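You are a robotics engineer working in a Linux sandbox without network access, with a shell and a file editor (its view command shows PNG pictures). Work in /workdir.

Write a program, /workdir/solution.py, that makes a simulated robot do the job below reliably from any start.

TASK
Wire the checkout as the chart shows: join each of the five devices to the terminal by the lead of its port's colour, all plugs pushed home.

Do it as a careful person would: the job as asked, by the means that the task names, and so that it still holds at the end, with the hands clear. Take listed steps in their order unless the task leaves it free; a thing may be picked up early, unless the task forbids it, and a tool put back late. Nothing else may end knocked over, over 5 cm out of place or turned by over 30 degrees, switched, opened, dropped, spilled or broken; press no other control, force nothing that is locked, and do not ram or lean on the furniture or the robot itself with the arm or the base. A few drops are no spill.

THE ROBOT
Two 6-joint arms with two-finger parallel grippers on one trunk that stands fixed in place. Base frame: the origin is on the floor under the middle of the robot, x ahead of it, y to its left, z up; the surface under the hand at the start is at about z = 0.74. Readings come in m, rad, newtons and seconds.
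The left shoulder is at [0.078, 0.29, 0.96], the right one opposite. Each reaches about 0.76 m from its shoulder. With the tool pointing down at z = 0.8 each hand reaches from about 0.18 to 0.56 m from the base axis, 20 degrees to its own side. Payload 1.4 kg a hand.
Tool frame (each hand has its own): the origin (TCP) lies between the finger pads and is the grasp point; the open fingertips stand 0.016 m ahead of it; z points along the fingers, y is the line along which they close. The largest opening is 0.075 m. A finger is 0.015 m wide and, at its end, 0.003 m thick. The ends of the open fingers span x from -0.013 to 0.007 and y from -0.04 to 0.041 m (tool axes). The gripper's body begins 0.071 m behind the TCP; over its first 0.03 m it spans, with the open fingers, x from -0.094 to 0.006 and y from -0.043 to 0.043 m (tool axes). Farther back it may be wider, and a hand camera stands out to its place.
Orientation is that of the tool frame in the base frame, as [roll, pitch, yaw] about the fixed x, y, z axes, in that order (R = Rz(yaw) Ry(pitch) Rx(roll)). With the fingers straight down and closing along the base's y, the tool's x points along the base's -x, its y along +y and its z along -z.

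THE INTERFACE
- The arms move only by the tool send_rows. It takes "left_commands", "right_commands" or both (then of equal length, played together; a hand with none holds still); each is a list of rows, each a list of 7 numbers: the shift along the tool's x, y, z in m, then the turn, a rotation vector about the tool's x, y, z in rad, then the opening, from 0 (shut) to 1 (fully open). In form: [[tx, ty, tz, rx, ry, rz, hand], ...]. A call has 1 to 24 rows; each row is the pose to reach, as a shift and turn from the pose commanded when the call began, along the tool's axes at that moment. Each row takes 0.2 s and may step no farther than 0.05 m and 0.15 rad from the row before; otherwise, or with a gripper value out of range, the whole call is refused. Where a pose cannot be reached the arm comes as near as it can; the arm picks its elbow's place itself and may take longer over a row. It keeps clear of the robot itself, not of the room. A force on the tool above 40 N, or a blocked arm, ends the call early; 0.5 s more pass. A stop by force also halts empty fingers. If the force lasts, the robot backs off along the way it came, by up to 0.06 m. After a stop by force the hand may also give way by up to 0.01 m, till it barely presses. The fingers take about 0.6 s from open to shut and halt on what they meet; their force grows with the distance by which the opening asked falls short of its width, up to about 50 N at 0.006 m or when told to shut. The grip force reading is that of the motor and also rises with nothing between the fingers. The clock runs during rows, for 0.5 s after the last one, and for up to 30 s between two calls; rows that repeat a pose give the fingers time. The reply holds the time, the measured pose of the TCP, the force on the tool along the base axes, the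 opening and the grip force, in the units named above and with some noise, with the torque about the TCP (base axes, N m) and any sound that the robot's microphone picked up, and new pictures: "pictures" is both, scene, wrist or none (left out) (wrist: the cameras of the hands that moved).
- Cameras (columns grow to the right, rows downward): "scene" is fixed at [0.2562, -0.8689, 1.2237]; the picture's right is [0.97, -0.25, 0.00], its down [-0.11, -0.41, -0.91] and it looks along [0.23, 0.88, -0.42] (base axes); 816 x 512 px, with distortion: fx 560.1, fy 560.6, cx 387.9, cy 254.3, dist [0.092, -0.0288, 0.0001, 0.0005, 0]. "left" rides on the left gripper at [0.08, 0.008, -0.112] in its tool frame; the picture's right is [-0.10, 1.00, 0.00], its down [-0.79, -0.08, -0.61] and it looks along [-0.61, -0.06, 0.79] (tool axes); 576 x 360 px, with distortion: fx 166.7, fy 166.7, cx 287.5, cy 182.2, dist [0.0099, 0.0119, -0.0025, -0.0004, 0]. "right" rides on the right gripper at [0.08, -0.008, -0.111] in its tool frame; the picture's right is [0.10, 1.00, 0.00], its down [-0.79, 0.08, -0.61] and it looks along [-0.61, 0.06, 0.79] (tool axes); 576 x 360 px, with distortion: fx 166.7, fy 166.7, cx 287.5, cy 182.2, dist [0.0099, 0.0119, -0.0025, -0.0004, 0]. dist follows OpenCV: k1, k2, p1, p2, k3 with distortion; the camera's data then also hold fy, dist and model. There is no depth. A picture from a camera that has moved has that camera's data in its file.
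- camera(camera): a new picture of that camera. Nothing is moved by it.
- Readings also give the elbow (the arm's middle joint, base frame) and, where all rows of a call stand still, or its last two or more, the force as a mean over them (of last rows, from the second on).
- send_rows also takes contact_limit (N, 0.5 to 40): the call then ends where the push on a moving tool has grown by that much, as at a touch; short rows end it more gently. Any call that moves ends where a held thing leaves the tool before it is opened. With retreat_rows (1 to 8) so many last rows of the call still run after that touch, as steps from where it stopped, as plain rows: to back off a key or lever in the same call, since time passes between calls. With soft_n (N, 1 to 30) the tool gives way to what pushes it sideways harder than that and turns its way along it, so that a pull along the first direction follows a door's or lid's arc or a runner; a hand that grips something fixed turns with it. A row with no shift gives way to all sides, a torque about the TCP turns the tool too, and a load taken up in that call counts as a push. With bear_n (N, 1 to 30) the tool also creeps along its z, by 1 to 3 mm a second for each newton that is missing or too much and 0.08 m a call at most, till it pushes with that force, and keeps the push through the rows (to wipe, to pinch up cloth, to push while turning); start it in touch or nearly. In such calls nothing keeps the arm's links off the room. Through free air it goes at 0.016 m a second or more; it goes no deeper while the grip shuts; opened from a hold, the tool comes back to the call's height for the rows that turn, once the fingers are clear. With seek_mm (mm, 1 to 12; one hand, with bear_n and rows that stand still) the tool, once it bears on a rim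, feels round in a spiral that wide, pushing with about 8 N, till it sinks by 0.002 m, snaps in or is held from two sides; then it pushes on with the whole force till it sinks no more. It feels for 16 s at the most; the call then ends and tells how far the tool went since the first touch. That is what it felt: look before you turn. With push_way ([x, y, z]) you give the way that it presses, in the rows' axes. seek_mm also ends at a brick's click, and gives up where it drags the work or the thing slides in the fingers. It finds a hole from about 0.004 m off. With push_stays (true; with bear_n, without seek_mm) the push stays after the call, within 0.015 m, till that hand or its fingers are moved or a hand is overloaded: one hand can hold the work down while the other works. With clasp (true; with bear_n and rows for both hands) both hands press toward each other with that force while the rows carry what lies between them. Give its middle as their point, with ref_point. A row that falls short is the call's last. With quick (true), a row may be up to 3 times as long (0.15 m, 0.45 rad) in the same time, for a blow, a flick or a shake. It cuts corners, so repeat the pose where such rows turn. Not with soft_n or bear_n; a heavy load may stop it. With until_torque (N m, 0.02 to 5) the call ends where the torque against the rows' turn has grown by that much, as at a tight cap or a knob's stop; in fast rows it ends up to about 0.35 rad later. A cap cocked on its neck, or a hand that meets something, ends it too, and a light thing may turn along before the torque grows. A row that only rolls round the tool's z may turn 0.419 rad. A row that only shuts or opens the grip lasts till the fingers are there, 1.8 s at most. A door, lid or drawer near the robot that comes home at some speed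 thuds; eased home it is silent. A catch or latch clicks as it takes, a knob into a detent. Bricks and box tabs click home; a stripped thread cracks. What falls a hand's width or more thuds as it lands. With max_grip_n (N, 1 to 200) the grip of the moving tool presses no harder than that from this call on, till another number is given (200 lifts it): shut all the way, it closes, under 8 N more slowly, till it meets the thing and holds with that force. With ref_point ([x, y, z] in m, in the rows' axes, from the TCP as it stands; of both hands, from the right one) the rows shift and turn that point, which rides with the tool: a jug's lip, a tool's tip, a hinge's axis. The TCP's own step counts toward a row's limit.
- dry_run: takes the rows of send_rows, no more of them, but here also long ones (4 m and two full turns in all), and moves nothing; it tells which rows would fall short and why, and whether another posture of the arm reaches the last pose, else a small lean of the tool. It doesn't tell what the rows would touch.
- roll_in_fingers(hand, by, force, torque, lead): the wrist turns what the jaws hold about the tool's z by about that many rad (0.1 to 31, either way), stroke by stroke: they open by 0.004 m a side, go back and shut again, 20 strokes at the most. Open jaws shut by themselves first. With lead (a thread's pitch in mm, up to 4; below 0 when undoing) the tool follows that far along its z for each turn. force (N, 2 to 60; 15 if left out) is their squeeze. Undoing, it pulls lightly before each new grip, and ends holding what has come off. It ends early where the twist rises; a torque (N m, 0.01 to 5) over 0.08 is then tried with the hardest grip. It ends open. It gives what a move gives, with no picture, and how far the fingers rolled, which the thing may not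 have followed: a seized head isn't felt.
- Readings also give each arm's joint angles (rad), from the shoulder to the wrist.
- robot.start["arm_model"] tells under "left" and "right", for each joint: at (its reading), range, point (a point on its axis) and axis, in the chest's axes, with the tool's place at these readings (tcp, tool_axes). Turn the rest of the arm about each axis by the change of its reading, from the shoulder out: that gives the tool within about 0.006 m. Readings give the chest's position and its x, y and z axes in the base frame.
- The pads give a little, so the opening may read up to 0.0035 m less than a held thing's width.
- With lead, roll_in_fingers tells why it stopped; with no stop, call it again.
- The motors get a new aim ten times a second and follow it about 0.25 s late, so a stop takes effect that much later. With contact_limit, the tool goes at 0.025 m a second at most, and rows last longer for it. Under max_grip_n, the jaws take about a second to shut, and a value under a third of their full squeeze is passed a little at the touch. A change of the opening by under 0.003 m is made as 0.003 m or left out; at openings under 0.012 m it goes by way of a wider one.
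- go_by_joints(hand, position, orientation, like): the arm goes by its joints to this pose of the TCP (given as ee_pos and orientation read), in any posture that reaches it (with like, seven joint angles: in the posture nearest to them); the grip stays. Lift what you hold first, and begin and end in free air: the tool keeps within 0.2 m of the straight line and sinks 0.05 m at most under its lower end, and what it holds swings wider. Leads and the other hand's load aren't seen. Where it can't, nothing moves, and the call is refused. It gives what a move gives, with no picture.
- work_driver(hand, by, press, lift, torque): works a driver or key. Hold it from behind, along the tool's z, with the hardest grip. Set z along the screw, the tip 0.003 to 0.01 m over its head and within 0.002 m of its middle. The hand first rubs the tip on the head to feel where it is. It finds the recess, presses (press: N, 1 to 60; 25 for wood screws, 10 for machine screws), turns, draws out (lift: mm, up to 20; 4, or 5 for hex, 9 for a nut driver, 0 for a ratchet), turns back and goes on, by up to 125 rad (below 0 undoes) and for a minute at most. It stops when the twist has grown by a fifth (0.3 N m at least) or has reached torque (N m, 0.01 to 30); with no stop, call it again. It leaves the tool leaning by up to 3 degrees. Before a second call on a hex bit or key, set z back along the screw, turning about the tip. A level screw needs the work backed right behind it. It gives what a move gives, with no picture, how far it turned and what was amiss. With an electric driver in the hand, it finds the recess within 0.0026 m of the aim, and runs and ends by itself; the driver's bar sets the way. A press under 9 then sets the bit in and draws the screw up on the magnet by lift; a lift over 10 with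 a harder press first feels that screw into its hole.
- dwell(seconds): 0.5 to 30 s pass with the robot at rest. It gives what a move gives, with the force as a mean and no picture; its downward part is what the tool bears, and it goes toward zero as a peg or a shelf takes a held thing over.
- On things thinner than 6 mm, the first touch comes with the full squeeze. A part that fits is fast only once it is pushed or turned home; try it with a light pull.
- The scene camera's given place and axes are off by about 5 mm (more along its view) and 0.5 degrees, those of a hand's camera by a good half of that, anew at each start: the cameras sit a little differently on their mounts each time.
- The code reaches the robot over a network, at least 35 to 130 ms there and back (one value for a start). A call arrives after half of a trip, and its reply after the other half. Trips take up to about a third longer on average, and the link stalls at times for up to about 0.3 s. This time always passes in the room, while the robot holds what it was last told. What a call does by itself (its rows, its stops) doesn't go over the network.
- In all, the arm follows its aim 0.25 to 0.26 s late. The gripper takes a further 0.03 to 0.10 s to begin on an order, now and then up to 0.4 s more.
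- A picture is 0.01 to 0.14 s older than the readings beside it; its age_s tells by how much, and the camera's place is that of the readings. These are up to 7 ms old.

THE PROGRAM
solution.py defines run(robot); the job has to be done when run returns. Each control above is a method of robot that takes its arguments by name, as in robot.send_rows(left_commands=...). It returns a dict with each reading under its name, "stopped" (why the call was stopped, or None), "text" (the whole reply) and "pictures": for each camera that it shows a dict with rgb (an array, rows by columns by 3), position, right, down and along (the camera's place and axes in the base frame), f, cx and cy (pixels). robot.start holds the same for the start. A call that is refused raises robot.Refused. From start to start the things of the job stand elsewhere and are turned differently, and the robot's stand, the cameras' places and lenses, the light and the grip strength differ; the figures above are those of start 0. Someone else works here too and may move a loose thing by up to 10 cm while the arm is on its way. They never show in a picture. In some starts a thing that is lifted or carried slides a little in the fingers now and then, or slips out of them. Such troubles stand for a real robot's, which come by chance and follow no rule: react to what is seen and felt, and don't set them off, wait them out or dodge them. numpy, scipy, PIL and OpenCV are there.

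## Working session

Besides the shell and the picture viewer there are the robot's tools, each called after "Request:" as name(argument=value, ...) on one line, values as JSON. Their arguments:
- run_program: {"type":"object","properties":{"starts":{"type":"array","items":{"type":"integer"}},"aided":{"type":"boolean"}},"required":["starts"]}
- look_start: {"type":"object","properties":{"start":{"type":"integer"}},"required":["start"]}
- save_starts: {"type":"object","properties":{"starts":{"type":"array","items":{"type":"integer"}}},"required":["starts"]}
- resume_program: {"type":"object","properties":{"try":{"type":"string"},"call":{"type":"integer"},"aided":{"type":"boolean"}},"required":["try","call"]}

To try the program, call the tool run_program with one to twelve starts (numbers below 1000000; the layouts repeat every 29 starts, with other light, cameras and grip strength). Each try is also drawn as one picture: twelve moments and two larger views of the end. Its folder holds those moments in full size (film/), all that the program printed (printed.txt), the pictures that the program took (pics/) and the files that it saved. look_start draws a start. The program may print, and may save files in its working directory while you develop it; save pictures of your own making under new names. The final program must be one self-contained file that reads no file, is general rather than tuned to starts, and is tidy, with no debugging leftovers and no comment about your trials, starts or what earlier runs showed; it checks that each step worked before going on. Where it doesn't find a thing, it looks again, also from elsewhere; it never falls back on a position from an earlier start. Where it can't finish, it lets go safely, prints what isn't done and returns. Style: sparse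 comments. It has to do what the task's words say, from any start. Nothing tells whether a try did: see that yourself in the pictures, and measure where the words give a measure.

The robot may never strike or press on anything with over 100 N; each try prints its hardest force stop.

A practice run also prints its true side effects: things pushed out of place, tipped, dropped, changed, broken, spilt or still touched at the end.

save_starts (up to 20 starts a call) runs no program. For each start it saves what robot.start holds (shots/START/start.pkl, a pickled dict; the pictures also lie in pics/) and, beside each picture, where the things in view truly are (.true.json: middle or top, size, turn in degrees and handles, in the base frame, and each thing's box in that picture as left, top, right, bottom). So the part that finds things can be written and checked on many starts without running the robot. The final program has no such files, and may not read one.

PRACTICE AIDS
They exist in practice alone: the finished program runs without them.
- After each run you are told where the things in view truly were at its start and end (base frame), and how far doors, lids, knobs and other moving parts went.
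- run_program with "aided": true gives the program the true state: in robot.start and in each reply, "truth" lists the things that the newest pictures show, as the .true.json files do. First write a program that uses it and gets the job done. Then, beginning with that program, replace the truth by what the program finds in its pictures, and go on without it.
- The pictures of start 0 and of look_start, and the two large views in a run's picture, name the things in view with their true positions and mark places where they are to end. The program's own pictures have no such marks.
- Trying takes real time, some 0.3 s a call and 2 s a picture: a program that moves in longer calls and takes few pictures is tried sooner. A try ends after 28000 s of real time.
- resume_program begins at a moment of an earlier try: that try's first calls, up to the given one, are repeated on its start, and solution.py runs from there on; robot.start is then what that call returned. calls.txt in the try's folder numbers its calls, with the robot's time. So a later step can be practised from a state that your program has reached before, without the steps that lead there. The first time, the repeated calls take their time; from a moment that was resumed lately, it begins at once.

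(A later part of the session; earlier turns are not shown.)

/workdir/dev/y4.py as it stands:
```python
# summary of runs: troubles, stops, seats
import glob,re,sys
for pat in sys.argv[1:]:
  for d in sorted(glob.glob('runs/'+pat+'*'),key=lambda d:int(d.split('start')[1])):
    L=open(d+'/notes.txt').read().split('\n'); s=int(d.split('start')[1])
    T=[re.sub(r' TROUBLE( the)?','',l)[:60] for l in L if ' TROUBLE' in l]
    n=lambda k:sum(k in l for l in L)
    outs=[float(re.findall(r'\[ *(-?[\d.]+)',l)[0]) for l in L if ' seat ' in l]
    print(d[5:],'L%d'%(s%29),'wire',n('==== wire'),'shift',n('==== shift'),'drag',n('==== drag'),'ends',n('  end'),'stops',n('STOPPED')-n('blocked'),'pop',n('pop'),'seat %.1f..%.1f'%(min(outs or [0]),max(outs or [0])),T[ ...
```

```bash
cd /workdir && cat src/e_plan.py
```

```text
class Job(Hands):
    """Decides what to take next, and where to put it."""

    def __init__(self, robot):
        super().__init__(robot)
        self.counter = None
        self.failures, self.misses, self.setbacks, self.shifted = (dict.fromkeys(COLOURS, 0) for _ in range(4))
        self.laid = {colour: [] for colour in COLOURS}
        self.doubtful = set()

    def scan(self, place, depth):
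        try:
            self.counter.update(self.look_down(place, depth))
        except Unreachable:
            return
        except Trouble as trouble:
            print(f"A look at the counter failed: {trouble}")
        note("plugs", self)  #D

    def search(self, colour):
        """Look, from ever farther off, until all loose plugs of a colour are known."""
        row, counter, tried = self.row, self.counter, []
        near = [(0, 0), (0.08, -0.04), (-0.08, -0.04), (0.05, 0.07), (-0.05, 0.07)]
        far = [(side * far, 0) for far in (0.18, 0.32, 0.46, 0.6) for side in (1, -1)]
        while counter.missing(colour) and len(tried) < 14:
            spots = counter.whereabouts(colour) + (near if (counter.owner == colour).sum() > 150 else near + far)
            spots = [spot for spot in np.minimum(spots, [row.places.max() + 0.16, 0.21])
                     if spot[0] > row.places.min() - 0.17 and all(np.linalg.norm(spot - old) > 0.045 for old in tried)]
            if not spots:
                return
            tried.append(spots[0])
            self.scan(*spots[0])

    def order(self):
        """The leads still to be wired: one that is begun, then those with a wide span and a short way.

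        Those that lie by the trunk come later, and those with a port there last.
        """
        row = self.row

        def rank(colour):
            first, last = map(row.place, row.of_colour(colour))
            places = [row.spot(plug.middle)[0] for plug in self.counter.plugs[colour]]
            way = abs(np.mean(places or self.counter.whereabouts(colour)[0]) - (first + last) / 2)
            return (self.failures[colour] // 6, len(row.free(colour)), row.cornered(last), self.in_corner(colour),
                    way - 0.3 * (last - first))

        return sorted((colour for colour in COLOURS if row.free(colour) and self.failures[colour] < 18), key=rank)

    def handle(self, grip, plug, action):
        """Take a loose plug and do something with it, provided that it lies as it was thought to."""
        row, known = self.row, self.counter.plugs[plug.colour]
        others = [other for other in known if other is not plug]
        known.clear()
        seen, view = self.hover(grip, plug)
        if np.linalg.norm(seen.middle - plug.middle) > 0.015 or abs(wrap(seen.yaw - plug.yaw)) > 0.3:
            known += others + [seen]
            return
        wired = {port.colour for port in row.ports if port.filled} - {plug.colour}
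        covered = cable_at(view, seen, (-0.01, 0.045), wired)

        def take():
            hold = self.grasp(grip, seen)
            self.misses[plug.colour] = 0
            if covered:
                note("covered")  #D
                self.back_out(hold, grip)
            return hold

        self.work_on(grip, seen, take, action)

    def work_on(self, grip, plug, take, action):
        """Take a plug, act and let go, whatever happens."""
        row, arm, hold = self.row, grip.arm, None
        try:
            hold = take()
            action(hold)
        except FAULTS:
            note("trouble", traceback.format_exc().split("\n")[-2])  #D
            if hold and abs(arm.opening - hold.width) < 0.003:
                self.give_up(hold, grip)
            raise
        finally:
            place, depth = row.spot(arm.pose()[0])
            place += np.clip(row.spot(plug.middle)[0] - place, -0.07, 0.07)
            self.counter.forget(plug.colour, np.array([place, max(depth, 0.13)]))
            self.let_go(arm)

    def give_up(self, hold, grip, dislike=lambda spots: 0.0):
        """Draw a plug back from the row and lay it down."""
        row, plug = self.row, hold.plug()
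        if row.spot(plug.tip)[1] < 0.015:
            port = min(row.of_colour(hold.colour), key=lambda port: np.linalg.norm(self.offset(hold, port)))
            if not self.pull(hold, port):
                self.doubtful.add(port)
                raise Trouble(f"the {port.colour} plug did not come out")
        place, depth = row.spot(plug.middle)
        spot = self.find_spot(plug, grip, lambda spots: dislike(spots) + 3 * np.maximum(0.14 - spots[..., 1], 0))
        self.lay(hold, *(spot or (place, max(depth, 0.1), plug.yaw)))

    def find_spot(self, plug, grip, dislike, takers=None):
        """The cheapest spot to lay a plug on with this grip, from which one of the takers can take it again."""
        row, counter = self.row, self.counter
        spots, room = counter.spots[::4, ::4], counter.room(plug.colour)[::4, ::4]

        def beyond(spot, distance):
            return np.linalg.norm(spots - spot, axis=-1) - distance

        cost = beyond(row.spot(plug.middle), 0) + dislike(spots)
        cost += 8 * np.maximum(0.032 - room, 0) + 3 * np.maximum(spots[..., 1] - 0.17, 0) + 9 * (spots[..., 1] < 0.07)
        cost += sum(5 * np.maximum(beyond([row.place(port), 0], 0.19), 0)
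                    for port in row.of_colour(plug.colour) if port.filled)
        cost += sum(5 * np.maximum(-beyond(row.spot(other.middle), 0.06), 0)
                    for other in counter.plugs[plug.colour] if other is not plug)
        cost += 3 * np.maximum(-beyond(row.spot(TRUNK), 0.17), 0) + row.cornered(spots[..., 0] + 0.06)
        cost += sum(0.04 * (beyond(spot, 0.03) < 0) for spot in self.laid[plug.colour])
        options = sorted((cost[i, j] + 0.06 * abs(angle), *spots[i, j], row.yaw + angle)
                         for i, j in np.argwhere(cost < 2) for angle in (0.0, 0.5, -0.5, 1.0, -1.0)
                         if abs(wrap(row.yaw + angle - plug.yaw)) < 2)
        takers = takers or [Grip(arm, 0.6) for arm in self.arms]
        for _, place, depth, yaw in options[:1500]:
            middle = row.point(place, depth, LEVEL)
            if self.fits(grip.shut(), middle, yaw, 0.03) and any(
                    all(self.fits(taker, middle, yaw + twist, 0.06) for twist in (-0.35, 0.35)) for taker in takers):
                return place, depth, yaw
        return None

    def shift(self, plug, dislike, takers=None):
        """Lay a plug elsewhere."""
        self.shifted[plug.colour] += 1
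        for grip in self.grips(plug.middle, plug.yaw)[:5]:
            spot = self.find_spot(plug, grip, dislike, takers)
            if spot:
                note("shift", self, plug, grip, spot)  #D
                self.laid[plug.colour].append(spot[:2])
                return self.handle(grip, plug, lambda hold: self.lay(hold, *spot))
        raise Stuck(f"the {plug.colour} plug cannot be moved")

    def find_drag(self, colour):
        """A grip, spot, yaw and way for drawing a lead by its cable into the open and toward its ports."""
        row = self.row
        middle = np.mean([row.place(port) for port in row.of_colour(colour)])
        outward = max(0.27 - self.counter.spots[self.counter.owner == colour, 1].max(initial=0), -0.05)
        for spot, along in self.counter.strands(colour):
            ways = np.array([[middle, 0.28] - spot, [middle - spot[0], 0.01], [0, 1]])
            ways = np.minimum(0.08 * ways / np.linalg.norm(ways, axis=1, keepdims=True), [1, outward])
            for yaw in along + np.array([0.0, 0.5, -0.5]):
                for grip in self.grips(row.point(*spot, TABLE + 0.002), yaw, plain=True):
                    for way in ways[np.linalg.norm(ways, axis=1) > 0.035]:
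                        if self.fits(grip, row.point(*spot + way, TABLE + 0.01), yaw):
                            return grip, spot, yaw, way
        raise Trouble(f"the {colour} lead is out of reach")

    def drag(self, colour):
        self.scan(*self.find_drag(colour)[1])
        grip, spot, yaw, way = self.find_drag(colour)
        note("==== drag", colour, grip.arm.name, grip.tilt, spot, round(yaw, 2), way)  #D
        self.counter.forget(colour, spot + way / 2)
        self.pinch(grip, spot, yaw, way)

    def in_corner(self, colour):
        places = [self.row.spot(plug.middle)[0] for plug in self.counter.plugs[colour]]
        return bool(places and self.row.cornered(min(places) + 0.05))

    def clear_corner(self, colour):
        """Tow one lead on, to free the gap between the trunk and the row for this one. Tells whether one was due.

        The leads are laid side by side, the first one farthest, so that none is drawn over another.
        """
        row = self.row
        plugs = {other: sorted(found, key=lambda plug: row.spot(plug.middle)[0])
                 for other, found in self.counter.plugs.items() if found and self.shifted[other] < 6}
        queue = sorted(plugs, key=lambda other: row.spot(plugs[other][0].middle)[0])
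        passes = row.cornered(row.place(row.free(colour)[-1]))
        while queue and not (self.in_corner(queue[-1]) and (passes or queue[-1] == colour)):
            queue.pop()
        for i, other in enumerate(queue):
            goal = np.array([row.spot(TRUNK)[0] - 0.27, 0.1])
            if other != queue[-1]:
                goal = np.array([min(row.places.min() - 0.04 + 0.155 * i, goal[0]), 0.2])
            if row.spot(plugs[other][0].middle)[0] > goal[0] + 0.06:
                plug = min(plugs[other], key=lambda plug: not self.grips(plug.middle, plug.yaw))
                self.make_room(plug, lambda spots: 3 * np.linalg.norm(spots - goal, axis=-1),
                               self.pluggers(row.free(other)[0]))
                return True
        return False

    def make_room(self, plug, dislike, takers=None):
        try:
            self.shift(plug, dislike, takers)
        except Trouble as trouble:
            note("TROUBLE", trouble)  #D
            self.count(plug.colour, trouble)

    def clear_way(self, colour, order):
        """Move one plug from where this lead is going to lie. Tells whether there was one."""
        row, counter = self.row, self.counter
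        blockers = [plug for other in order if other != colour and self.shifted[other] < 6
                    for plug in counter.plugs[other] if counter.cover(colour, row.spot(plug.middle)) < 1]
        if not blockers:
            return False
        plug = max(blockers, key=lambda plug: (bool(self.grips(plug.middle, plug.yaw)), row.spot(plug.middle)[1]))
        earlier = order[1:order.index(plug.colour)]
        self.make_room(plug, lambda spots: 9.0 * (counter.cover(colour, spots) < 1.17)
                       + 0.08 * np.any([counter.cover(other, spots) < 1.17 for other in earlier], 0))
        return True

    def wire(self, colour):
        """Plug in one plug of a lead, or bring it within reach of the arm that can. The plug that leads goes first."""
        row, failures = self.row, self.failures[colour]
        plugs = sorted(self.counter.plugs[colour], key=lambda plug: row.spot(plug.middle)[0])
        ports = row.free(colour)
        if not plugs:
            raise Stuck(f"no {colour} plug was found")
        if len(plugs) < len(ports):
            ports = [ports[int(row.spot(plugs[0].middle)[0] > self.counter.whereabouts(colour)[0])]]
        pairs = list(zip(plugs, ports))
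        if (sum(row.place(port) - row.spot(plug.middle)[0] for plug, port in pairs) > 0) != (failures % 8 > 5):
            pairs.reverse()
        plug, port = pairs[0]
        if row.cornered(row.place(port)):
            # The other plug would be towed to where it cannot be gripped.
            port = row.free(colour)[0]
        takers = self.pluggers(port)
        if not takers:
            raise Trouble(f"a {colour} port is out of reach")
        grips = self.choose(takers, plug.middle, plug.yaw)
        if not grips and any(np.linalg.norm(row.spot(plug.middle) - spot) < 0.05 for spot in self.laid[colour]):
            grips = self.choose(self.pluggers(port, PLUGGING[-1:]), plug.middle, plug.yaw)
        for grip in grips if abs(wrap(plug.yaw - row.yaw)) < 2.7 else ():
            note("wire", self, plug, grip, port)  #D
            return self.handle(grip, plug, lambda hold: self.insert(hold, grip, port, failures % 3 < 2))
        if len(pairs) == 1 or self.grips(plug.middle, plug.yaw):
            return self.shift(plug, lambda spots: 1.3 * np.maximum(np.abs(spots[..., 0] - row.place(port)) - 0.12, 0),
                              takers)
        other = pairs[1][0]
        self.shift(other, lambda spots: 3 * np.maximum(row.spot(other.middle)[1] + 0.08 - spots[..., 1], 0))

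    def look_at_seat(self, place):
        """A close picture of the plugs round a place of the row, with landmarks if that can be had."""
        view = None
        for tilt, depth, leeway in ((0.15, 0.03, 0), (0.4, 0.045, 0), (0.6, 0.06, 0.03), (0.6, 0.07, 0.3)):
            stand = self.stand(self.arms, place, depth, 0.832, 0.0, tilt, leeway)
            if stand:
                view = self.look_from(*stand, 0.832)
                if len(view.marks) >= 2:
                    break
        if view is None:
            raise Trouble("a port is out of sight")
        return view

    def inspect(self, ports):
        """See which of these ports hold a plug, and push home one that stands out. Tells whether all was as thought."""
        row, view, proud, right = self.row, None, [], True
        way = -self.active.side
        for port in sorted(ports, key=lambda port: way * row.place(port)):
            seat = row.seat(port)
            if view is None or abs((view.eye - seat.middle) @ row.along) > 0.06:
                view = self.look_at_seat(row.place(port) + 0.025 * way)
            fits = [best_fit(view, row, seat, SEATED, [(-out, 0, 0)]) for out in (0.0, 0.003, 0.006, 0.01)]
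            out, plug = max((((seat.middle - plug.middle) @ row.inward, plug) for plug in fits),
                            key=lambda fit: fit[1].score - (fit[0] < -0.0012) - 5 * fit[0])
            note("seat", self, port, plug)  #D
            bare = view.plate(row.middle(port), row.along, port.colour, 0.003)[1]
            there = bare < 0.55 if port.filled else bare < 0.4 and plug.score > 0.35
            if there and port.pushes < 3 and (not port.filled or out > (0.0035 if port.pushes else 0.0015)):
                proud.append((port, Plug(port.colour, seat.middle - max(out, 0) * row.inward, seat.axes)))
            elif port.filled and not there:
                port.filled = right = False
                self.counter.forget(port.colour, np.array([row.place(port), 0.1]))
        for port, plug in proud:
            self.push_home(port, plug)
        return right and not proud

    def work_on_seated(self, port, plug, action):
        takers = self.pluggers(port)
        if not takers:
            raise Trouble(f"a {port.colour} port is out of reach")
        grip = max(takers, key=lambda grip: grip.arm.ease(*grip.pose(plug.middle, plug.yaw, rolled=True)) - grip.tilt)
        note("wire", self, plug, grip, port)  #D
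        self.work_on(grip, plug, lambda: self.grasp_seated(grip, plug), lambda hold: action(hold, grip))

    def push_home(self, port, plug):
        """Push on a plug that stands out. One that had not snapped in before and does not now is taken out."""
        latched = port.filled and not port.pushes
        port.pushes += 1

        def action(hold, grip):
            self.press(hold, port)
            port.filled |= latched
            if not port.filled:
                self.give_up(hold, grip)

        self.work_on_seated(port, plug, action)

    def tow_out(self, port):
        """Unplug a lead whose other plug cannot be brought to its port, and tow it into the open."""
        self.work_on_seated(port, self.row.seat(port), lambda hold, grip: self.give_up(
            hold, grip, lambda spots: 3 * np.maximum(0.19 - spots[..., 1], 0)))

    def count(self, colour, trouble):
        """Keep track of what goes wrong with a lead."""
        self.failures[colour] += 1
        self.setbacks[colour] += len(self.row.free(colour)) == 1
        self.misses[colour] += isinstance(trouble, (Missed, Unreachable)) + isinstance(trouble, Stuck)
        if isinstance(trouble, Stuck) and self.counter.missing(colour):
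            self.doubtful.update(self.row.of_colour(colour))

    def step(self, order):
        """Do the next thing toward wiring the first of these leads."""
        row, colour = self.row, order[0]
        for other in order:
            if self.misses[other] > 1:
                self.misses[other] = 0
                self.search(other)
                return self.drag(other)
        for other in order:
            if other == colour or self.counter.missing(other) == 2 and self.failures[other] < 3:
                self.search(other)
        seated = [port for port in row.of_colour(colour) if port.filled]
        if seated and self.setbacks[colour] > 5:
            self.setbacks[colour] = 0
            self.tow_out(seated[0])
        elif seated or not (self.clear_corner(colour) or self.clear_way(colour, order)):
            self.wire(colour)

    def work(self):
        row = self.row
        self.survey()
        self.counter = Counter(row)
        places = np.linspace(row.places.min() - 0.05, row.places.max() + 0.05, 5)
        for place in places if self.active.side < 0 else places[::-1]:
            self.scan(place, 0.15)
        for colour in COLOURS:
            self.search(colour)
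        last_looks = 0
        for _ in range(140):
            order = self.order()
            last_looks += not order
            if last_looks > 8:
                raise Trouble("the plugs could not be checked")
            if sum(self.failures.values()) > 14: break  #D
            if not order or any("pop" in arm.heard for arm in self.arms):
                self.doubtful.update(port for port in row.ports if port.filled)
            try:
                if self.doubtful or not order:
                    ports, self.doubtful = self.doubtful, set()
                    for arm in self.arms:
                        arm.heard.clear()
                    if self.inspect(ports) and not order:
                        return
                else:
                    self.step(order)
            except FAULTS as trouble:
                note("TROUBLE", trouble if isinstance(trouble, Trouble) else traceback.format_exc())  #D
                if order:
                    self.count(order[0], trouble)

    def finish(self):
        """Take the hands clear, and tell what is not done."""
        for arm in sorted(self.arms, key=lambda arm: arm is not self.active):
            try:
                self.stow(arm)
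            except FAULTS as trouble:
                print(f"The {arm.name} hand is not back at rest: {trouble}")
        left = [colour for colour in COLOURS if sum(port.filled for port in self.row.of_colour(colour)) < 2]
        print(f"Not wired: the {', '.join(left)} lead." if left else "All ten plugs are home.")


def run(robot):
    job = Job(robot)
    try:
        job.work()
    except FAULTS as trouble:
        print(f"The work was broken off: {trouble}")
    job.finish()
```

Request:
run_program(starts=[302,303,304,305,306,307,308,309,310,311,312,313], aided=true)

```text
start 302: the program ran to its end; ended at 651 s after 541 calls; force stops 0; side effects: none; picture: runs/047_start302/film.png
truly, at the start (base frame, m): blue lead middle [0.396, 0.137, 0.743]; blue plug middle [0.437, 0.188, 0.748], turned -94.0 degrees; blue plug middle [0.429, 0.081, 0.748], turned -94.0 degrees; red lead middle [0.432, -0.016, 0.743]; red plug middle [0.473, 0.034, 0.748], turned -96.0 degrees; red plug middle [0.461, -0.074, 0.748], turned -96.0 degrees; green lead middle [0.344, 0.297, 0.743]; green plug middle [0.389, 0.342, 0.748], turned -102.0 degrees; green plug middle [0.366, 0.236, 0.748], turned -102.0 degrees; yellow lead middle [0.34, -0.245, 0.743]; yellow plug middle [0.347, -0.181, 0.748], turned -64.0 degrees; yellow plug middle [0.394, -0.279, 0.748], turned -64.0 degrees; white lead middle [0.4, -0.18, 0.744]; white plug middle [0.428, -0.118, 0.748], turned -81.0 degrees; white plug middle [0.447, -0.226, 0.748], turned -75.0 degrees
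truly, at the end (base frame, m): blue lead middle [0.464, 0.139, 0.765]; blue plug middle [0.511, 0.244, 0.774], turned -89.0 degrees; blue plug middle [0.511, 0.036, 0.774], turned -90.0 degrees; red lead middle [0.473, 0.105, 0.76]; red plug middle [0.509, 0.143, 0.774], turned -89.0 degrees; red plug middle [0.509, 0.071, 0.773], turned -89.0 degrees; green lead middle [0.471, -0.089, 0.76]; green plug middle [0.509, -0.036, 0.773], turned -90.0 degrees; green plug middle [0.509, -0.145, 0.774], turned -90.0 degrees; yellow lead middle [0.461, -0.114, 0.765]; yellow plug middle [0.509, -0.001, 0.774], turned -90.0 degrees; yellow plug middle [0.509, -0.225, 0.774], turned -90.0 degrees; white lead middle [0.461, -0.189, 0.767]; white plug middle [0.511, -0.072, 0.774], turned -90.0 degrees; white plug middle [0.511, -0.305, 0.774], turned -90.0 degrees; orange t-shirt middle [0.461, -0.558, 0.766], its own corners (two of the hem, then the upper outer ends) [[0.468, -0.54, 0.741], [0.41, -0.574, 0.741], [0.374, -0.596, 0.745], [0.534, -0.492, 0.741]], the middle of its top edge [0.346, -0.558, 0.741], 24% lying open
All ten plugs are home.
cpu 34.602028529 FILLED 10 {'red': 0, 'blue': 0, 'green': 0, 'yellow': 0, 'white': 0}

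start 303: the program ran to its end; ended at 836 s after 648 calls; force stops 0; side effects: none; picture: runs/047_start303/film.png
truly, at the start (base frame, m): blue lead middle [0.415, 0.144, 0.743]; blue plug middle [0.46, 0.191, 0.748], turned -99.0 degrees; blue plug middle [0.442, 0.085, 0.748], turned -99.0 degrees; red lead middle [0.408, -0.031, 0.743]; red plug middle [0.432, 0.028, 0.748], turned -79.0 degrees; red plug middle [0.452, -0.078, 0.748], turned -79.0 degrees; green lead middle [0.326, 0.232, 0.743]; green plug middle [0.367, 0.281, 0.748], turned -97.0 degrees; green plug middle [0.354, 0.174, 0.748], turned -97.0 degrees; yellow lead middle [0.464, -0.404, 0.743]; yellow plug middle [0.459, -0.34, 0.748], turned -53.0 degrees; yellow plug middle [0.524, -0.427, 0.748], turned -53.0 degrees; white lead middle [0.417, -0.177, 0.743]; white plug middle [0.471, -0.141, 0.748], turned -111.0 degrees; white plug middle [0.432, -0.241, 0.748], turned -111.0 degrees
truly, at the end (base frame, m): blue lead middle [0.464, 0.14, 0.766]; blue plug middle [0.511, 0.245, 0.774], turned -90.0 degrees; blue plug middle [0.511, 0.036, 0.774], turned -90.0 degrees; red lead middle [0.474, 0.105, 0.761]; red plug middle [0.509, 0.143, 0.774], turned -90.0 degrees; red plug middle [0.509, 0.072, 0.774], turned -90.0 degrees; green lead middle [0.471, -0.091, 0.761]; green plug middle [0.509, -0.036, 0.774], turned -90.0 degrees; green plug middle [0.509, -0.145, 0.773], turned -90.0 degrees; yellow lead middle [0.463, -0.117, 0.769]; yellow plug middle [0.509, 0.0, 0.774], turned -90.0 degrees; yellow plug middle [0.509, -0.225, 0.774], turned -90.0 degrees; white lead middle [0.458, -0.192, 0.77]; white plug middle [0.511, -0.072, 0.774], turned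 -89.0 degrees; white plug middle [0.511, -0.305, 0.774], turned -90.0 degrees; orange t-shirt middle [0.461, -0.558, 0.766], its own corners (two of the hem, then the upper outer ends) [[0.468, -0.54, 0.741], [0.41, -0.574, 0.741], [0.374, -0.596, 0.745], [0.534, -0.492, 0.741]], the middle of its top edge [0.346, -0.558, 0.741], 24% lying open
All ten plugs are home.
cpu 77.261053837 FILLED 10 {'red': 0, 'blue': 0, 'green': 6, 'yellow': 0, 'white': 0}

start 304: the program ran to its end; ended at 813 s after 638 calls; force stops 0; side effects: none; picture: runs/047_start304/film.png
truly, at the start (base frame, m): blue lead middle [0.41, 0.116, 0.743]; blue plug middle [0.421, 0.18, 0.748], turned -66.0 degrees; blue plug middle [0.465, 0.082, 0.748], turned -66.0 degrees; red lead middle [0.382, -0.019, 0.743]; red plug middle [0.417, 0.035, 0.748], turned -90.0 degrees; red plug middle [0.416, -0.073, 0.748], turned -90.0 degrees; green lead middle [0.444, 0.328, 0.743]; green plug middle [0.469, 0.387, 0.748], turned -81.0 degrees; green plug middle [0.487, 0.28, 0.748], turned -80.0 degrees; yellow lead middle [0.395, -0.324, 0.743]; yellow plug middle [0.433, -0.273, 0.748], turned -94.0 degrees; yellow plug middle [0.425, -0.381, 0.748], turned -94.0 degrees; white lead middle [0.402, -0.176, 0.743]; white plug middle [0.443, -0.125, 0.748], turned -94.0 degrees; white plug middle [0.436, -0.233, 0.748], turned -94.0 degrees
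truly, at the end (base frame, m): blue lead middle [0.464, 0.14, 0.766]; blue plug middle [0.511, 0.245, 0.774], turned -90.0 degrees; blue plug middle [0.511, 0.036, 0.774], turned -90.0 degrees; red lead middle [0.474, 0.105, 0.761]; red plug middle [0.509, 0.143, 0.774], turned -90.0 degrees; red plug middle [0.509, 0.072, 0.774], turned -89.0 degrees; green lead middle [0.471, -0.092, 0.761]; green plug middle [0.509, -0.036, 0.774], turned -90.0 degrees; green plug middle [0.509, -0.145, 0.774], turned -90.0 degrees; yellow lead middle [0.461, -0.115, 0.765]; yellow plug middle [0.509, -0.001, 0.774], turned -89.0 degrees; yellow plug middle [0.509, -0.225, 0.774], turned -90.0 degrees; white lead middle [0.462, -0.189, 0.768]; white plug middle [0.511, -0.072, 0.774], turned -90.0 degrees; white plug middle [0.511, -0.305, 0.774], turned -90.0 degrees; orange t-shirt middle [0.461, -0.558, 0.766], its own corners (two of the hem, then the upper outer ends) [[0.468, -0.54, 0.741], [0.41, -0.574, 0.741], [0.374, -0.596, 0.745], [0.534, -0.492, 0.741]], the middle of its top edge [0.346, -0.558, 0.741], 24% lying open
All ten plugs are home.
cpu 42.29028019 FILLED 10 {'red': 0, 'blue': 0, 'green': 1, 'yellow': 0, 'white': 0}

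start 305: the program ran to its end; ended at 631 s after 498 calls; force stops 0; side effects: none; picture: runs/047_start305/film.png
truly, at the start (base frame, m): blue lead middle [0.421, 0.142, 0.743]; blue plug middle [0.461, 0.193, 0.748], turned -94.0 degrees; blue plug middle [0.453, 0.086, 0.748], turned -94.0 degrees; red lead middle [0.457, -0.013, 0.743]; red plug middle [0.496, 0.038, 0.748], turned -94.0 degrees; red plug middle [0.488, -0.069, 0.748], turned -94.0 degrees; green lead middle [0.32, 0.164, 0.743]; green plug middle [0.367, 0.207, 0.748], turned -104.0 degrees; green plug middle [0.34, 0.102, 0.748], turned -104.0 degrees; yellow lead middle [0.309, -0.27, 0.743]; yellow plug middle [0.326, -0.209, 0.748], turned -74.0 degrees; yellow plug middle [0.357, -0.312, 0.748], turned -74.0 degrees; white lead middle [0.346, -0.1, 0.743]; white plug middle [0.345, -0.035, 0.748], turned -54.0 degrees; white plug middle [0.408, -0.123, 0.748], turned -54.0 degrees
truly, at the end (base frame, m): blue lead middle [0.462, 0.142, 0.763]; blue plug middle [0.511, 0.244, 0.774], turned -90.0 degrees; blue plug middle [0.511, 0.036, 0.774], turned -90.0 degrees; red lead middle [0.473, 0.111, 0.764]; red plug middle [0.509, 0.143, 0.774], turned -90.0 degrees; red plug middle [0.509, 0.072, 0.774], turned -90.0 degrees; green lead middle [0.471, -0.089, 0.761]; green plug middle [0.509, -0.036, 0.774], turned -90.0 degrees; green plug middle [0.509, -0.145, 0.774], turned -90.0 degrees; yellow lead middle [0.461, -0.113, 0.765]; yellow plug middle [0.509, 0.0, 0.774], turned -90.0 degrees; yellow plug middle [0.509, -0.225, 0.774], turned -90.0 degrees; white lead middle [0.461, -0.189, 0.767]; white plug middle [0.511, -0.072, 0.774], turned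 -90.0 degrees; white plug middle [0.511, -0.305, 0.774], turned -90.0 degrees; orange t-shirt middle [0.461, -0.558, 0.766], its own corners (two of the hem, then the upper outer ends) [[0.468, -0.54, 0.741], [0.41, -0.574, 0.741], [0.374, -0.596, 0.745], [0.534, -0.492, 0.741]], the middle of its top edge [0.346, -0.558, 0.741], 24% lying open
All ten plugs are home.
cpu 31.949391574 FILLED 10 {'red': 0, 'blue': 0, 'green': 0, 'yellow': 0, 'white': 0}

start 306: the program ran to its end; ended at 750 s after 587 calls; force stops 0; side effects: none; picture: runs/047_start306/film.png
truly, at the start (base frame, m): blue lead middle [0.355, 0.106, 0.743]; blue plug middle [0.415, 0.13, 0.748], turned -124.0 degrees; blue plug middle [0.355, 0.041, 0.748], turned -124.0 degrees; red lead middle [0.448, 0.081, 0.747]; red plug middle [0.487, 0.133, 0.748], turned -95.0 degrees; red plug middle [0.478, 0.025, 0.748], turned -95.0 degrees; green lead middle [0.491, 0.406, 0.743]; green plug middle [0.552, 0.426, 0.748], turned -129.0 degrees; green plug middle [0.484, 0.341, 0.748], turned -129.0 degrees; yellow lead middle [0.343, -0.288, 0.743]; yellow plug middle [0.347, -0.224, 0.748], turned -61.0 degrees; yellow plug middle [0.399, -0.318, 0.748], turned -61.0 degrees; white lead middle [0.432, -0.068, 0.743]; white plug middle [0.474, -0.018, 0.748], turned -95.0 degrees; white plug middle [0.464, -0.126, 0.748], turned -95.0 degrees
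truly, at the end (base frame, m): blue lead middle [0.464, 0.19, 0.766]; blue plug middle [0.511, 0.295, 0.774], turned -90.0 degrees; blue plug middle [0.511, 0.086, 0.774], turned -90.0 degrees; red lead middle [0.474, 0.157, 0.764]; red plug middle [0.509, 0.193, 0.774], turned -90.0 degrees; red plug middle [0.509, 0.122, 0.774], turned -90.0 degrees; green lead middle [0.471, -0.039, 0.76]; green plug middle [0.509, 0.013, 0.774], turned -89.0 degrees; green plug middle [0.509, -0.095, 0.774], turned -90.0 degrees; yellow lead middle [0.461, -0.064, 0.766]; yellow plug middle [0.509, 0.049, 0.774], turned -89.0 degrees; yellow plug middle [0.509, -0.175, 0.774], turned -91.0 degrees; white lead middle [0.461, -0.139, 0.767]; white plug middle [0.511, -0.023, 0.774], turned -89.0 degrees; white plug middle [0.511, -0.255, 0.774], turned -90.0 degrees; orange t-shirt middle [0.461, -0.508, 0.766], its own corners (two of the hem, then the upper outer ends) [[0.468, -0.49, 0.741], [0.41, -0.524, 0.741], [0.374, -0.546, 0.745], [0.534, -0.442, 0.741]], the middle of its top edge [0.346, -0.508, 0.741], 24% lying open
All ten plugs are home.
cpu 37.352582837 FILLED 10 {'red': 1, 'blue': 0, 'green': 0, 'yellow': 0, 'white': 0}

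start 307: the program ran to its end; ended at 701 s after 569 calls; force stops 0; side effects: none; picture: runs/047_start307/film.png
truly, at the start (base frame, m): blue lead middle [0.398, 0.148, 0.743]; blue plug middle [0.455, 0.179, 0.748], turned -117.0 degrees; blue plug middle [0.406, 0.083, 0.748], turned -116.0 degrees; red lead middle [0.404, -0.011, 0.743]; red plug middle [0.453, 0.031, 0.748], turned -107.0 degrees; red plug middle [0.422, -0.073, 0.748], turned -107.0 degrees; green lead middle [0.44, 0.299, 0.743]; green plug middle [0.476, 0.351, 0.748], turned -92.0 degrees; green plug middle [0.472, 0.243, 0.748], turned -92.0 degrees; yellow lead middle [0.305, -0.292, 0.743]; yellow plug middle [0.324, -0.231, 0.748], turned -75.0 degrees; yellow plug middle [0.352, -0.335, 0.748], turned -75.0 degrees; white lead middle [0.449, -0.174, 0.743]; white plug middle [0.491, -0.124, 0.748], turned -95.0 degrees; white plug middle [0.481, -0.232, 0.748], turned -95.0 degrees
truly, at the end (base frame, m): blue lead middle [0.464, 0.14, 0.766]; blue plug middle [0.511, 0.245, 0.774], turned -90.0 degrees; blue plug middle [0.511, 0.036, 0.774], turned -90.0 degrees; red lead middle [0.474, 0.105, 0.761]; red plug middle [0.509, 0.143, 0.774], turned -90.0 degrees; red plug middle [0.509, 0.072, 0.774], turned -90.0 degrees; green lead middle [0.471, -0.089, 0.761]; green plug middle [0.509, -0.036, 0.774], turned -90.0 degrees; green plug middle [0.509, -0.145, 0.774], turned -90.0 degrees; yellow lead middle [0.461, -0.113, 0.765]; yellow plug middle [0.509, 0.0, 0.774], turned -90.0 degrees; yellow plug middle [0.509, -0.225, 0.774], turned -90.0 degrees; white lead middle [0.461, -0.189, 0.767]; white plug middle [0.511, -0.072, 0.774],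 turned -90.0 degrees; white plug middle [0.511, -0.305, 0.774], turned -90.0 degrees; orange t-shirt middle [0.461, -0.558, 0.766], its own corners (two of the hem, then the upper outer ends) [[0.468, -0.54, 0.741], [0.41, -0.574, 0.741], [0.374, -0.596, 0.745], [0.534, -0.492, 0.741]], the middle of its top edge [0.346, -0.558, 0.741], 24% lying open
All ten plugs are home.
cpu 37.763682967 FILLED 10 {'red': 0, 'blue': 0, 'green': 0, 'yellow': 0, 'white': 0}

start 308: the program ran to its end; ended at 796 s after 644 calls; force stops 1, the hardest at 40 N; side effects: none; picture: runs/047_start308/film.png
truly, at the start (base frame, m): blue lead middle [0.42, 0.117, 0.743]; blue plug middle [0.426, 0.182, 0.748], turned -61.0 degrees; blue plug middle [0.479, 0.088, 0.748], turned -61.0 degrees; red lead middle [0.427, -0.009, 0.743]; red plug middle [0.478, 0.031, 0.748], turned -109.0 degrees; red plug middle [0.442, -0.071, 0.748], turned -109.0 degrees; green lead middle [0.446, 0.247, 0.743]; green plug middle [0.42, 0.298, 0.748], turned -34.0 degrees; green plug middle [0.501, 0.196, 0.748], turned -59.0 degrees; yellow lead middle [0.464, -0.347, 0.743]; yellow plug middle [0.472, -0.284, 0.748], turned -65.0 degrees; yellow plug middle [0.517, -0.382, 0.748], turned -65.0 degrees; white lead middle [0.384, -0.17, 0.743]; white plug middle [0.436, -0.132, 0.748], turned -109.0 degrees; white plug middle [0.401, -0.234, 0.748], turned -109.0 degrees
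truly, at the end (base frame, m): blue lead middle [0.473, 0.146, 0.768]; blue plug middle [0.511, 0.244, 0.774], turned -89.0 degrees; blue plug middle [0.511, 0.036, 0.774], turned -91.0 degrees; red lead middle [0.473, 0.105, 0.762]; red plug middle [0.509, 0.143, 0.774], turned -90.0 degrees; red plug middle [0.508, 0.072, 0.774], turned -90.0 degrees; green lead middle [0.472, -0.07, 0.762]; green plug middle [0.509, -0.037, 0.775], turned -89.0 degrees; green plug middle [0.509, -0.145, 0.774], turned -90.0 degrees; yellow lead middle [0.463, -0.114, 0.765]; yellow plug middle [0.509, 0.0, 0.774], turned -90.0 degrees; yellow plug middle [0.509, -0.225, 0.774], turned -90.0 degrees; white lead middle [0.466, -0.194, 0.765]; white plug middle [0.511, -0.072, 0.774], turned -89.0 degrees; white plug middle [0.511, -0.305, 0.774], turned -91.0 degrees; orange t-shirt middle [0.461, -0.558, 0.766], its own corners (two of the hem, then the upper outer ends) [[0.468, -0.54, 0.741], [0.41, -0.574, 0.741], [0.374, -0.596, 0.745], [0.534, -0.492, 0.741]], the middle of its top edge [0.346, -0.558, 0.741], 24% lying open
All ten plugs are home.
cpu 40.76892266 FILLED 10 {'red': 0, 'blue': 0, 'green': 1, 'yellow': 0, 'white': 0}

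start 309: the program ran to its end; ended at 726 s after 572 calls; force stops 0; side effects: none; picture: runs/047_start309/film.png
truly, at the start (base frame, m): blue lead middle [0.328, 0.034, 0.743]; blue plug middle [0.371, 0.083, 0.748], turned -97.0 degrees; blue plug middle [0.358, -0.024, 0.748], turned -97.0 degrees; red lead middle [0.435, 0.039, 0.743]; red plug middle [0.467, 0.095, 0.748], turned -86.0 degrees; red plug middle [0.474, -0.012, 0.748], turned -86.0 degrees; green lead middle [0.32, 0.213, 0.743]; green plug middle [0.363, 0.26, 0.748], turned -99.0 degrees; green plug middle [0.346, 0.154, 0.748], turned -99.0 degrees; yellow lead middle [0.333, -0.316, 0.743]; yellow plug middle [0.359, -0.257, 0.748], turned -81.0 degrees; yellow plug middle [0.376, -0.364, 0.748], turned -81.0 degrees; white lead middle [0.442, -0.233, 0.743]; white plug middle [0.465, -0.173, 0.748], turned -77.0 degrees; white plug middle [0.49, -0.278, 0.748], turned -77.0 degrees
truly, at the end (base frame, m): blue lead middle [0.461, 0.141, 0.763]; blue plug middle [0.511, 0.245, 0.774], turned -90.0 degrees; blue plug middle [0.511, 0.036, 0.774], turned -90.0 degrees; red lead middle [0.473, 0.105, 0.762]; red plug middle [0.509, 0.143, 0.774], turned -90.0 degrees; red plug middle [0.509, 0.072, 0.774], turned -90.0 degrees; green lead middle [0.471, -0.089, 0.761]; green plug middle [0.509, -0.036, 0.774], turned -90.0 degrees; green plug middle [0.509, -0.145, 0.774], turned -90.0 degrees; yellow lead middle [0.461, -0.113, 0.765]; yellow plug middle [0.509, 0.0, 0.774], turned -90.0 degrees; yellow plug middle [0.509, -0.225, 0.774], turned -90.0 degrees; white lead middle [0.463, -0.191, 0.767]; white plug middle [0.511, -0.072, 0.774], turned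 -89.0 degrees; white plug middle [0.511, -0.305, 0.774], turned -91.0 degrees; orange t-shirt middle [0.461, -0.558, 0.766], its own corners (two of the hem, then the upper outer ends) [[0.468, -0.54, 0.741], [0.41, -0.574, 0.741], [0.374, -0.596, 0.745], [0.534, -0.492, 0.741]], the middle of its top edge [0.346, -0.558, 0.741], 24% lying open
All ten plugs are home.
cpu 36.527551136 FILLED 10 {'red': 0, 'blue': 0, 'green': 0, 'yellow': 0, 'white': 0}

start 310: the program ran to its end; ended at 843 s after 683 calls; force stops 0; side effects: none; picture: runs/047_start310/film.png
truly, at the start (base frame, m): blue lead middle [0.342, 0.06, 0.743]; blue plug middle [0.398, 0.093, 0.748], turned -115.0 degrees; blue plug middle [0.352, -0.004, 0.748], turned -115.0 degrees; red lead middle [0.462, -0.025, 0.743]; red plug middle [0.495, 0.03, 0.748], turned -88.0 degrees; red plug middle [0.499, -0.078, 0.748], turned -88.0 degrees; green lead middle [0.433, 0.267, 0.743]; green plug middle [0.45, 0.329, 0.748], turned -73.0 degrees; green plug middle [0.482, 0.225, 0.748], turned -73.0 degrees; yellow lead middle [0.42, -0.362, 0.743]; yellow plug middle [0.415, -0.298, 0.748], turned -53.0 degrees; yellow plug middle [0.48, -0.385, 0.748], turned -53.0 degrees; white lead middle [0.423, -0.162, 0.743]; white plug middle [0.475, -0.123, 0.748], turned -109.0 degrees; white plug middle [0.44, -0.225, 0.748], turned -109.0 degrees
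truly, at the end (base frame, m): blue lead middle [0.463, 0.14, 0.763]; blue plug middle [0.511, 0.245, 0.774], turned -90.0 degrees; blue plug middle [0.511, 0.036, 0.774], turned -90.0 degrees; red lead middle [0.473, 0.105, 0.764]; red plug middle [0.509, 0.143, 0.774], turned -90.0 degrees; red plug middle [0.509, 0.072, 0.774], turned -90.0 degrees; green lead middle [0.471, -0.089, 0.761]; green plug middle [0.509, -0.036, 0.774], turned -90.0 degrees; green plug middle [0.509, -0.145, 0.774], turned -90.0 degrees; yellow lead middle [0.462, -0.114, 0.766]; yellow plug middle [0.509, 0.0, 0.774], turned -89.0 degrees; yellow plug middle [0.509, -0.225, 0.774], turned -90.0 degrees; white lead middle [0.461, -0.189, 0.767]; white plug middle [0.511, -0.072, 0.774], turned -90.0 degrees; white plug middle [0.511, -0.305, 0.774], turned -90.0 degrees; orange t-shirt middle [0.461, -0.558, 0.766], its own corners (two of the hem, then the upper outer ends) [[0.468, -0.54, 0.741], [0.41, -0.574, 0.741], [0.374, -0.596, 0.745], [0.534, -0.492, 0.741]], the middle of its top edge [0.346, -0.558, 0.741], 24% lying open
All ten plugs are home.
cpu 45.699817978 FILLED 10 {'red': 0, 'blue': 0, 'green': 0, 'yellow': 0, 'white': 0}

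start 311: the program ran to its end; ended at 715 s after 553 calls; force stops 0; side effects: none; picture: runs/047_start311/film.png
truly, at the start (base frame, m): blue lead middle [0.396, 0.231, 0.743]; blue plug middle [0.423, 0.29, 0.748], turned -81.0 degrees; blue plug middle [0.44, 0.183, 0.748], turned -81.0 degrees; red lead middle [0.339, 0.093, 0.743]; red plug middle [0.362, 0.153, 0.748], turned -78.0 degrees; red plug middle [0.385, 0.047, 0.748], turned -78.0 degrees; green lead middle [0.357, 0.434, 0.743]; green plug middle [0.411, 0.466, 0.748], turned -116.0 degrees; green plug middle [0.363, 0.369, 0.748], turned -116.0 degrees; yellow lead middle [0.259, -0.192, 0.743]; yellow plug middle [0.272, -0.129, 0.748], turned -70.0 degrees; yellow plug middle [0.31, -0.231, 0.748], turned -70.0 degrees; white lead middle [0.355, -0.099, 0.743]; white plug middle [0.37, -0.036, 0.748], turned -68.0 degrees; white plug middle [0.41, -0.136, 0.748], turned -68.0 degrees
truly, at the end (base frame, m): blue lead middle [0.414, 0.241, 0.766]; blue plug middle [0.461, 0.345, 0.774], turned -90.0 degrees; blue plug middle [0.461, 0.136, 0.774], turned -90.0 degrees; red lead middle [0.424, 0.206, 0.761]; red plug middle [0.459, 0.243, 0.774], turned -90.0 degrees; red plug middle [0.459, 0.172, 0.774], turned -91.0 degrees; green lead middle [0.421, 0.012, 0.761]; green plug middle [0.459, 0.064, 0.774], turned -90.0 degrees; green plug middle [0.459, -0.045, 0.774], turned -90.0 degrees; yellow lead middle [0.412, -0.013, 0.766]; yellow plug middle [0.459, 0.099, 0.774], turned -89.0 degrees; yellow plug middle [0.459, -0.124, 0.774], turned -92.0 degrees; white lead middle [0.411, -0.089, 0.767]; white plug middle [0.461, 0.028, 0.774], turned -90.0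 degrees; white plug middle [0.461, -0.205, 0.774], turned -91.0 degrees; orange t-shirt middle [0.411, -0.458, 0.766], its own corners (two of the hem, then the upper outer ends) [[0.419, -0.44, 0.741], [0.36, -0.474, 0.741], [0.324, -0.496, 0.745], [0.484, -0.392, 0.741]], the middle of its top edge [0.296, -0.458, 0.741], 24% lying open
All ten plugs are home.
cpu 34.188419298 FILLED 10 {'red': 0, 'blue': 0, 'green': 0, 'yellow': 0, 'white': 0}

start 312: the program ran to its end; ended at 728 s after 569 calls; force stops 0; side effects: none; picture: runs/047_start312/film.png
truly, at the start (base frame, m): blue lead middle [0.419, 0.238, 0.743]; blue plug middle [0.47, 0.278, 0.748], turned -108.0 degrees; blue plug middle [0.437, 0.175, 0.748], turned -108.0 degrees; red lead middle [0.443, 0.079, 0.743]; red plug middle [0.478, 0.133, 0.748], turned -90.0 degrees; red plug middle [0.478, 0.025, 0.748], turned -90.0 degrees; green lead middle [0.407, 0.408, 0.743]; green plug middle [0.454, 0.45, 0.748], turned -105.0 degrees; green plug middle [0.425, 0.346, 0.748], turned -105.0 degrees; yellow lead middle [0.403, -0.275, 0.743]; yellow plug middle [0.415, -0.212, 0.748], turned -68.0 degrees; yellow plug middle [0.455, -0.312, 0.748], turned -68.0 degrees; white lead middle [0.41, -0.065, 0.743]; white plug middle [0.463, -0.027, 0.748], turned -110.0 degrees; white plug middle [0.427, -0.129, 0.748], turned -110.0 degrees; orange t-shirt middle [0.461, -0.458, 0.766], its own corners (two of the hem, then the upper outer ends) [[0.469, -0.44, 0.741], [0.41, -0.474, 0.741], [0.374, -0.496, 0.745], [0.534, -0.392, 0.741]], the middle of its top edge [0.346, -0.458, 0.741], 24% lying open
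truly, at the end (base frame, m): blue lead middle [0.464, 0.24, 0.766]; blue plug middle [0.511, 0.345, 0.774], turned -90.0 degrees; blue plug middle [0.511, 0.136, 0.774], turned -90.0 degrees; red lead middle [0.474, 0.205, 0.761]; red plug middle [0.509, 0.243, 0.774], turned -90.0 degrees; red plug middle [0.509, 0.172, 0.774], turned -90.0 degrees; green lead middle [0.471, 0.011, 0.761]; green plug middle [0.509, 0.064, 0.774], turned -90.0 degrees; green plug middle [0.509, -0.045, 0.774], turned -90.0 degrees; yellow lead middle [0.461, -0.014, 0.765]; yellow plug middle [0.509, 0.099, 0.774], turned -89.0 degrees; yellow plug middle [0.509, -0.125, 0.774], turned -90.0 degrees; white lead middle [0.461, -0.089, 0.767]; white plug middle [0.511, 0.028, 0.774], turned -89.0 degrees; white plug middle [0.511, -0.205, 0.774], turned -90.0 degrees; orange t-shirt middle [0.461, -0.458, 0.766], its own corners (two of the hem, then the upper outer ends) [[0.469, -0.44, 0.741], [0.41, -0.474, 0.741], [0.374, -0.496, 0.745], [0.534, -0.392, 0.741]], the middle of its top edge [0.346, -0.458, 0.741], 24% lying open
All ten plugs are home.
cpu 36.208670593 FILLED 10 {'red': 0, 'blue': 0, 'green': 0, 'yellow': 0, 'white': 0}

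start 313: the program ran to its end; ended at 852 s after 647 calls; force stops 0; side effects: none; picture: runs/047_start313/film.png
truly, at the start (base frame, m): blue lead middle [0.363, 0.168, 0.743]; blue plug middle [0.376, 0.232, 0.748], turned -68.0 degrees; blue plug middle [0.418, 0.132, 0.748], turned -68.0 degrees; red lead middle [0.36, 0.021, 0.743]; red plug middle [0.388, 0.079, 0.748], turned -83.0 degrees; red plug middle [0.401, -0.029, 0.748], turned -83.0 degrees; green lead middle [0.398, 0.395, 0.743]; green plug middle [0.456, 0.421, 0.748], turned -123.0 degrees; green plug middle [0.398, 0.33, 0.748], turned -123.0 degrees; yellow lead middle [0.363, -0.288, 0.743]; yellow plug middle [0.408, -0.243, 0.748], turned -103.0 degrees; yellow plug middle [0.384, -0.348, 0.748], turned -103.0 degrees; white lead middle [0.348, -0.121, 0.743]; white plug middle [0.404, -0.087, 0.748], turned -114.0 degrees; white plug middle [0.36, -0.186, 0.748], turned -114.0 degrees
truly, at the end (base frame, m): blue lead middle [0.413, 0.19, 0.763]; blue plug middle [0.461, 0.295, 0.774], turned -89.0 degrees; blue plug middle [0.461, 0.086, 0.774], turned -90.0 degrees; red lead middle [0.423, 0.156, 0.764]; red plug middle [0.459, 0.193, 0.774], turned -90.0 degrees; red plug middle [0.459, 0.122, 0.773], turned -90.0 degrees; green lead middle [0.421, -0.04, 0.759]; green plug middle [0.459, 0.014, 0.773], turned -90.0 degrees; green plug middle [0.459, -0.095, 0.774], turned -90.0 degrees; yellow lead middle [0.412, -0.063, 0.765]; yellow plug middle [0.459, 0.049, 0.774], turned -89.0 degrees; yellow plug middle [0.459, -0.175, 0.774], turned -90.0 degrees; white lead middle [0.413, -0.141, 0.766]; white plug middle [0.461, -0.022, 0.774], turned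 -89.0 degrees; white plug middle [0.461, -0.255, 0.774], turned -90.0 degrees; orange t-shirt middle [0.411, -0.508, 0.766], its own corners (two of the hem, then the upper outer ends) [[0.418, -0.49, 0.741], [0.36, -0.524, 0.741], [0.324, -0.546, 0.745], [0.484, -0.442, 0.741]], the middle of its top edge [0.296, -0.508, 0.741], 24% lying open
All ten plugs are home.
cpu 43.514925854 FILLED 10 {'red': 0, 'blue': 0, 'green': 0, 'yellow': 0, 'white': 0}
```

```bash
cd /workdir && python3 dev/y4.py 047 2>&1 | cut -c1-260 | head -40; cat dev/ev.sh
```

```text
047_start302 L12 wire 10 shift 3 drag 0 ends 11 stops 0 pop 0 seat -0.9..0.3 []
047_start303 L13 wire 16 shift 3 drag 0 ends 10 stops 0 pop 0 seat -1.3..0.5 ['440 right arm cannot reach that far', '462 right arm cannot reach that far', '484 right arm cannot reach that far', '505 right arm cannot reach that far', '529 right arm cannot reac
047_start304 L14 wire 12 shift 6 drag 0 ends 10 stops 0 pop 0 seat -0.4..0.3 ['545 green plug sits badly in the fingers']
047_start305 L15 wire 10 shift 2 drag 0 ends 10 stops 0 pop 0 seat -1.0..0.5 []
047_start306 L16 wire 10 shift 2 drag 1 ends 12 stops 0 pop 0 seat -0.4..0.3 ['287 red plug cannot be moved']
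047_start307 L17 wire 10 shift 5 drag 0 ends 10 stops 0 pop 0 seat -0.6..0.5 []
047_start308 L18 wire 10 shift 5 drag 0 ends 11 stops 1 pop 0 seat -0.8..0.4 ['258 left arm fell short']
047_start309 L19 wire 11 shift 3 drag 0 ends 12 stops 0 pop 0 seat -1.6..0.9 []
047_start310 L20 wire 12 shift 7 drag 0 ends 12 stops 0 pop 0 seat -2.0..0.5 []
047_start311 L21 wire 10 shift 3 drag 0 ends 11 stops 0 pop 0 seat -0.6..0.4 []
047_start312 L22 wire 10 shift 4 drag 0 ends 11 stops 0 pop 0 seat -0.9..0.6 []
047_start313 L23 wire 10 shift 7 drag 0 ends 10 stops 0 pop 0 seat -0.5..0.4 []
#!/bin/bash
# events of a run: ev.sh run [from] [to]
f=runs/$1/notes.txt; [ -f $f ] || f=runs/$1/printed.txt
grep -E "====|  end|TROUBLE|slid|pop|STOPPED" $f | grep -v "^ " | awk -v a=${2:-0} -v b=${3:-99999} '$1>=a && $1<=b' | sed -E 's/array//; s/stopped in row//; s/the commanded pos.*//; s/ t [0-9.]+$//; s/ +/ /g; s/([0-9]{2}|[[ (-][1-9])\.[0-9]?([] ,])/\1\2/g; s/\[ /[/g; s/==== //' | cut -c1-110
```

```bash
cd /workdir && grep -nE '====|TROUBLE|trouble|STOPPED|taken|covered' runs/047_start303/notes.txt | cut -c1-170 | head -70
```

```text
22:42 ==== shift red [-78.   72.8] 15 right 0.6  -> (array([-42., 128.]), 0) t 64.4
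32:68 ==== shift yellow [-338.1   65.9] 34 right 0.6  -> (array([-362.,   96.]), 0) t 93.5
42:94 ==== wire white [-140.3   56.2] -22 right 0.6  -> -71.7 t 123.0
73:133 ==== wire white [-208.    87.3] -40 right 0.6  -> -303.7 t 166.1
100:168 ==== shift red [32.6 99.5] -31 left 0.6  -> (array([ 22., 144.]), 0) t 210.6
107:182 covered
111:197 ==== wire blue [191.1  67.8] -8 left 0.6  -> 245.0 t 244.1
141:236 ==== wire blue [131.2  79.6] -35 left 0.6  -> 36.1 t 288.7
172:273 ==== wire red [ 18.4 143.4] -19 left 0.6  -> 142.7 t 330.4
179:285 covered
201:310 ==== wire red [ 26.8 118.6] -62 left 0.6  -> 71.6 t 374.1
227:347 ==== wire yellow [-355.4   90.6] 34 right 0.6  -> -1.0 t 418.6
256:387 ==== wire yellow [-124.6  136.5] -72 right 0.6  -> -225.1 t 468.8
285:425 ==== wire green [173.5 169.8] -8 right 0.72  -> -145.2 t 518.9
293:437 trouble <run_path>.Unreachable: the right arm cannot reach that far
295:440 TROUBLE the right arm cannot reach that far
298:444 ==== wire green [171.4 171.9] -8 right 0.72  -> -144.9 t 548.4
306:459 trouble <run_path>.Unreachable: the right arm cannot reach that far
308:462 TROUBLE the right arm cannot reach that far
311:466 ==== wire green [169.4 171.9] -9 right 0.72  -> -144.8 t 581.8
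319:481 trouble <run_path>.Unreachable: the right arm cannot reach that far
321:484 TROUBLE the right arm cannot reach that far
324:488 ==== wire green [167.  171.9] -10 right 0.72  -> -144.8 t 615.6
332:502 trouble <run_path>.Unreachable: the right arm cannot reach that far
334:505 TROUBLE the right arm cannot reach that far
337:509 ==== wire green [166.3 172.1] -9 right 0.72  -> -144.8 t 650.2
345:526 trouble <run_path>.Unreachable: the right arm cannot reach that far
347:529 TROUBLE the right arm cannot reach that far
350:533 ==== wire green [166.  172.3] -10 right 0.72  -> -144.8 t 686.3
358:546 trouble <run_path>.Unreachable: the right arm cannot reach that far
360:549 TROUBLE the right arm cannot reach that far
363:553 ==== wire green [281.3 158.4] -6 left 0.6  -> -35.6 t 719.6
394:593 ==== wire green [-134.3   35.2] 0 right 0.6  -> -145.0 t 767.1
401:609 covered
```

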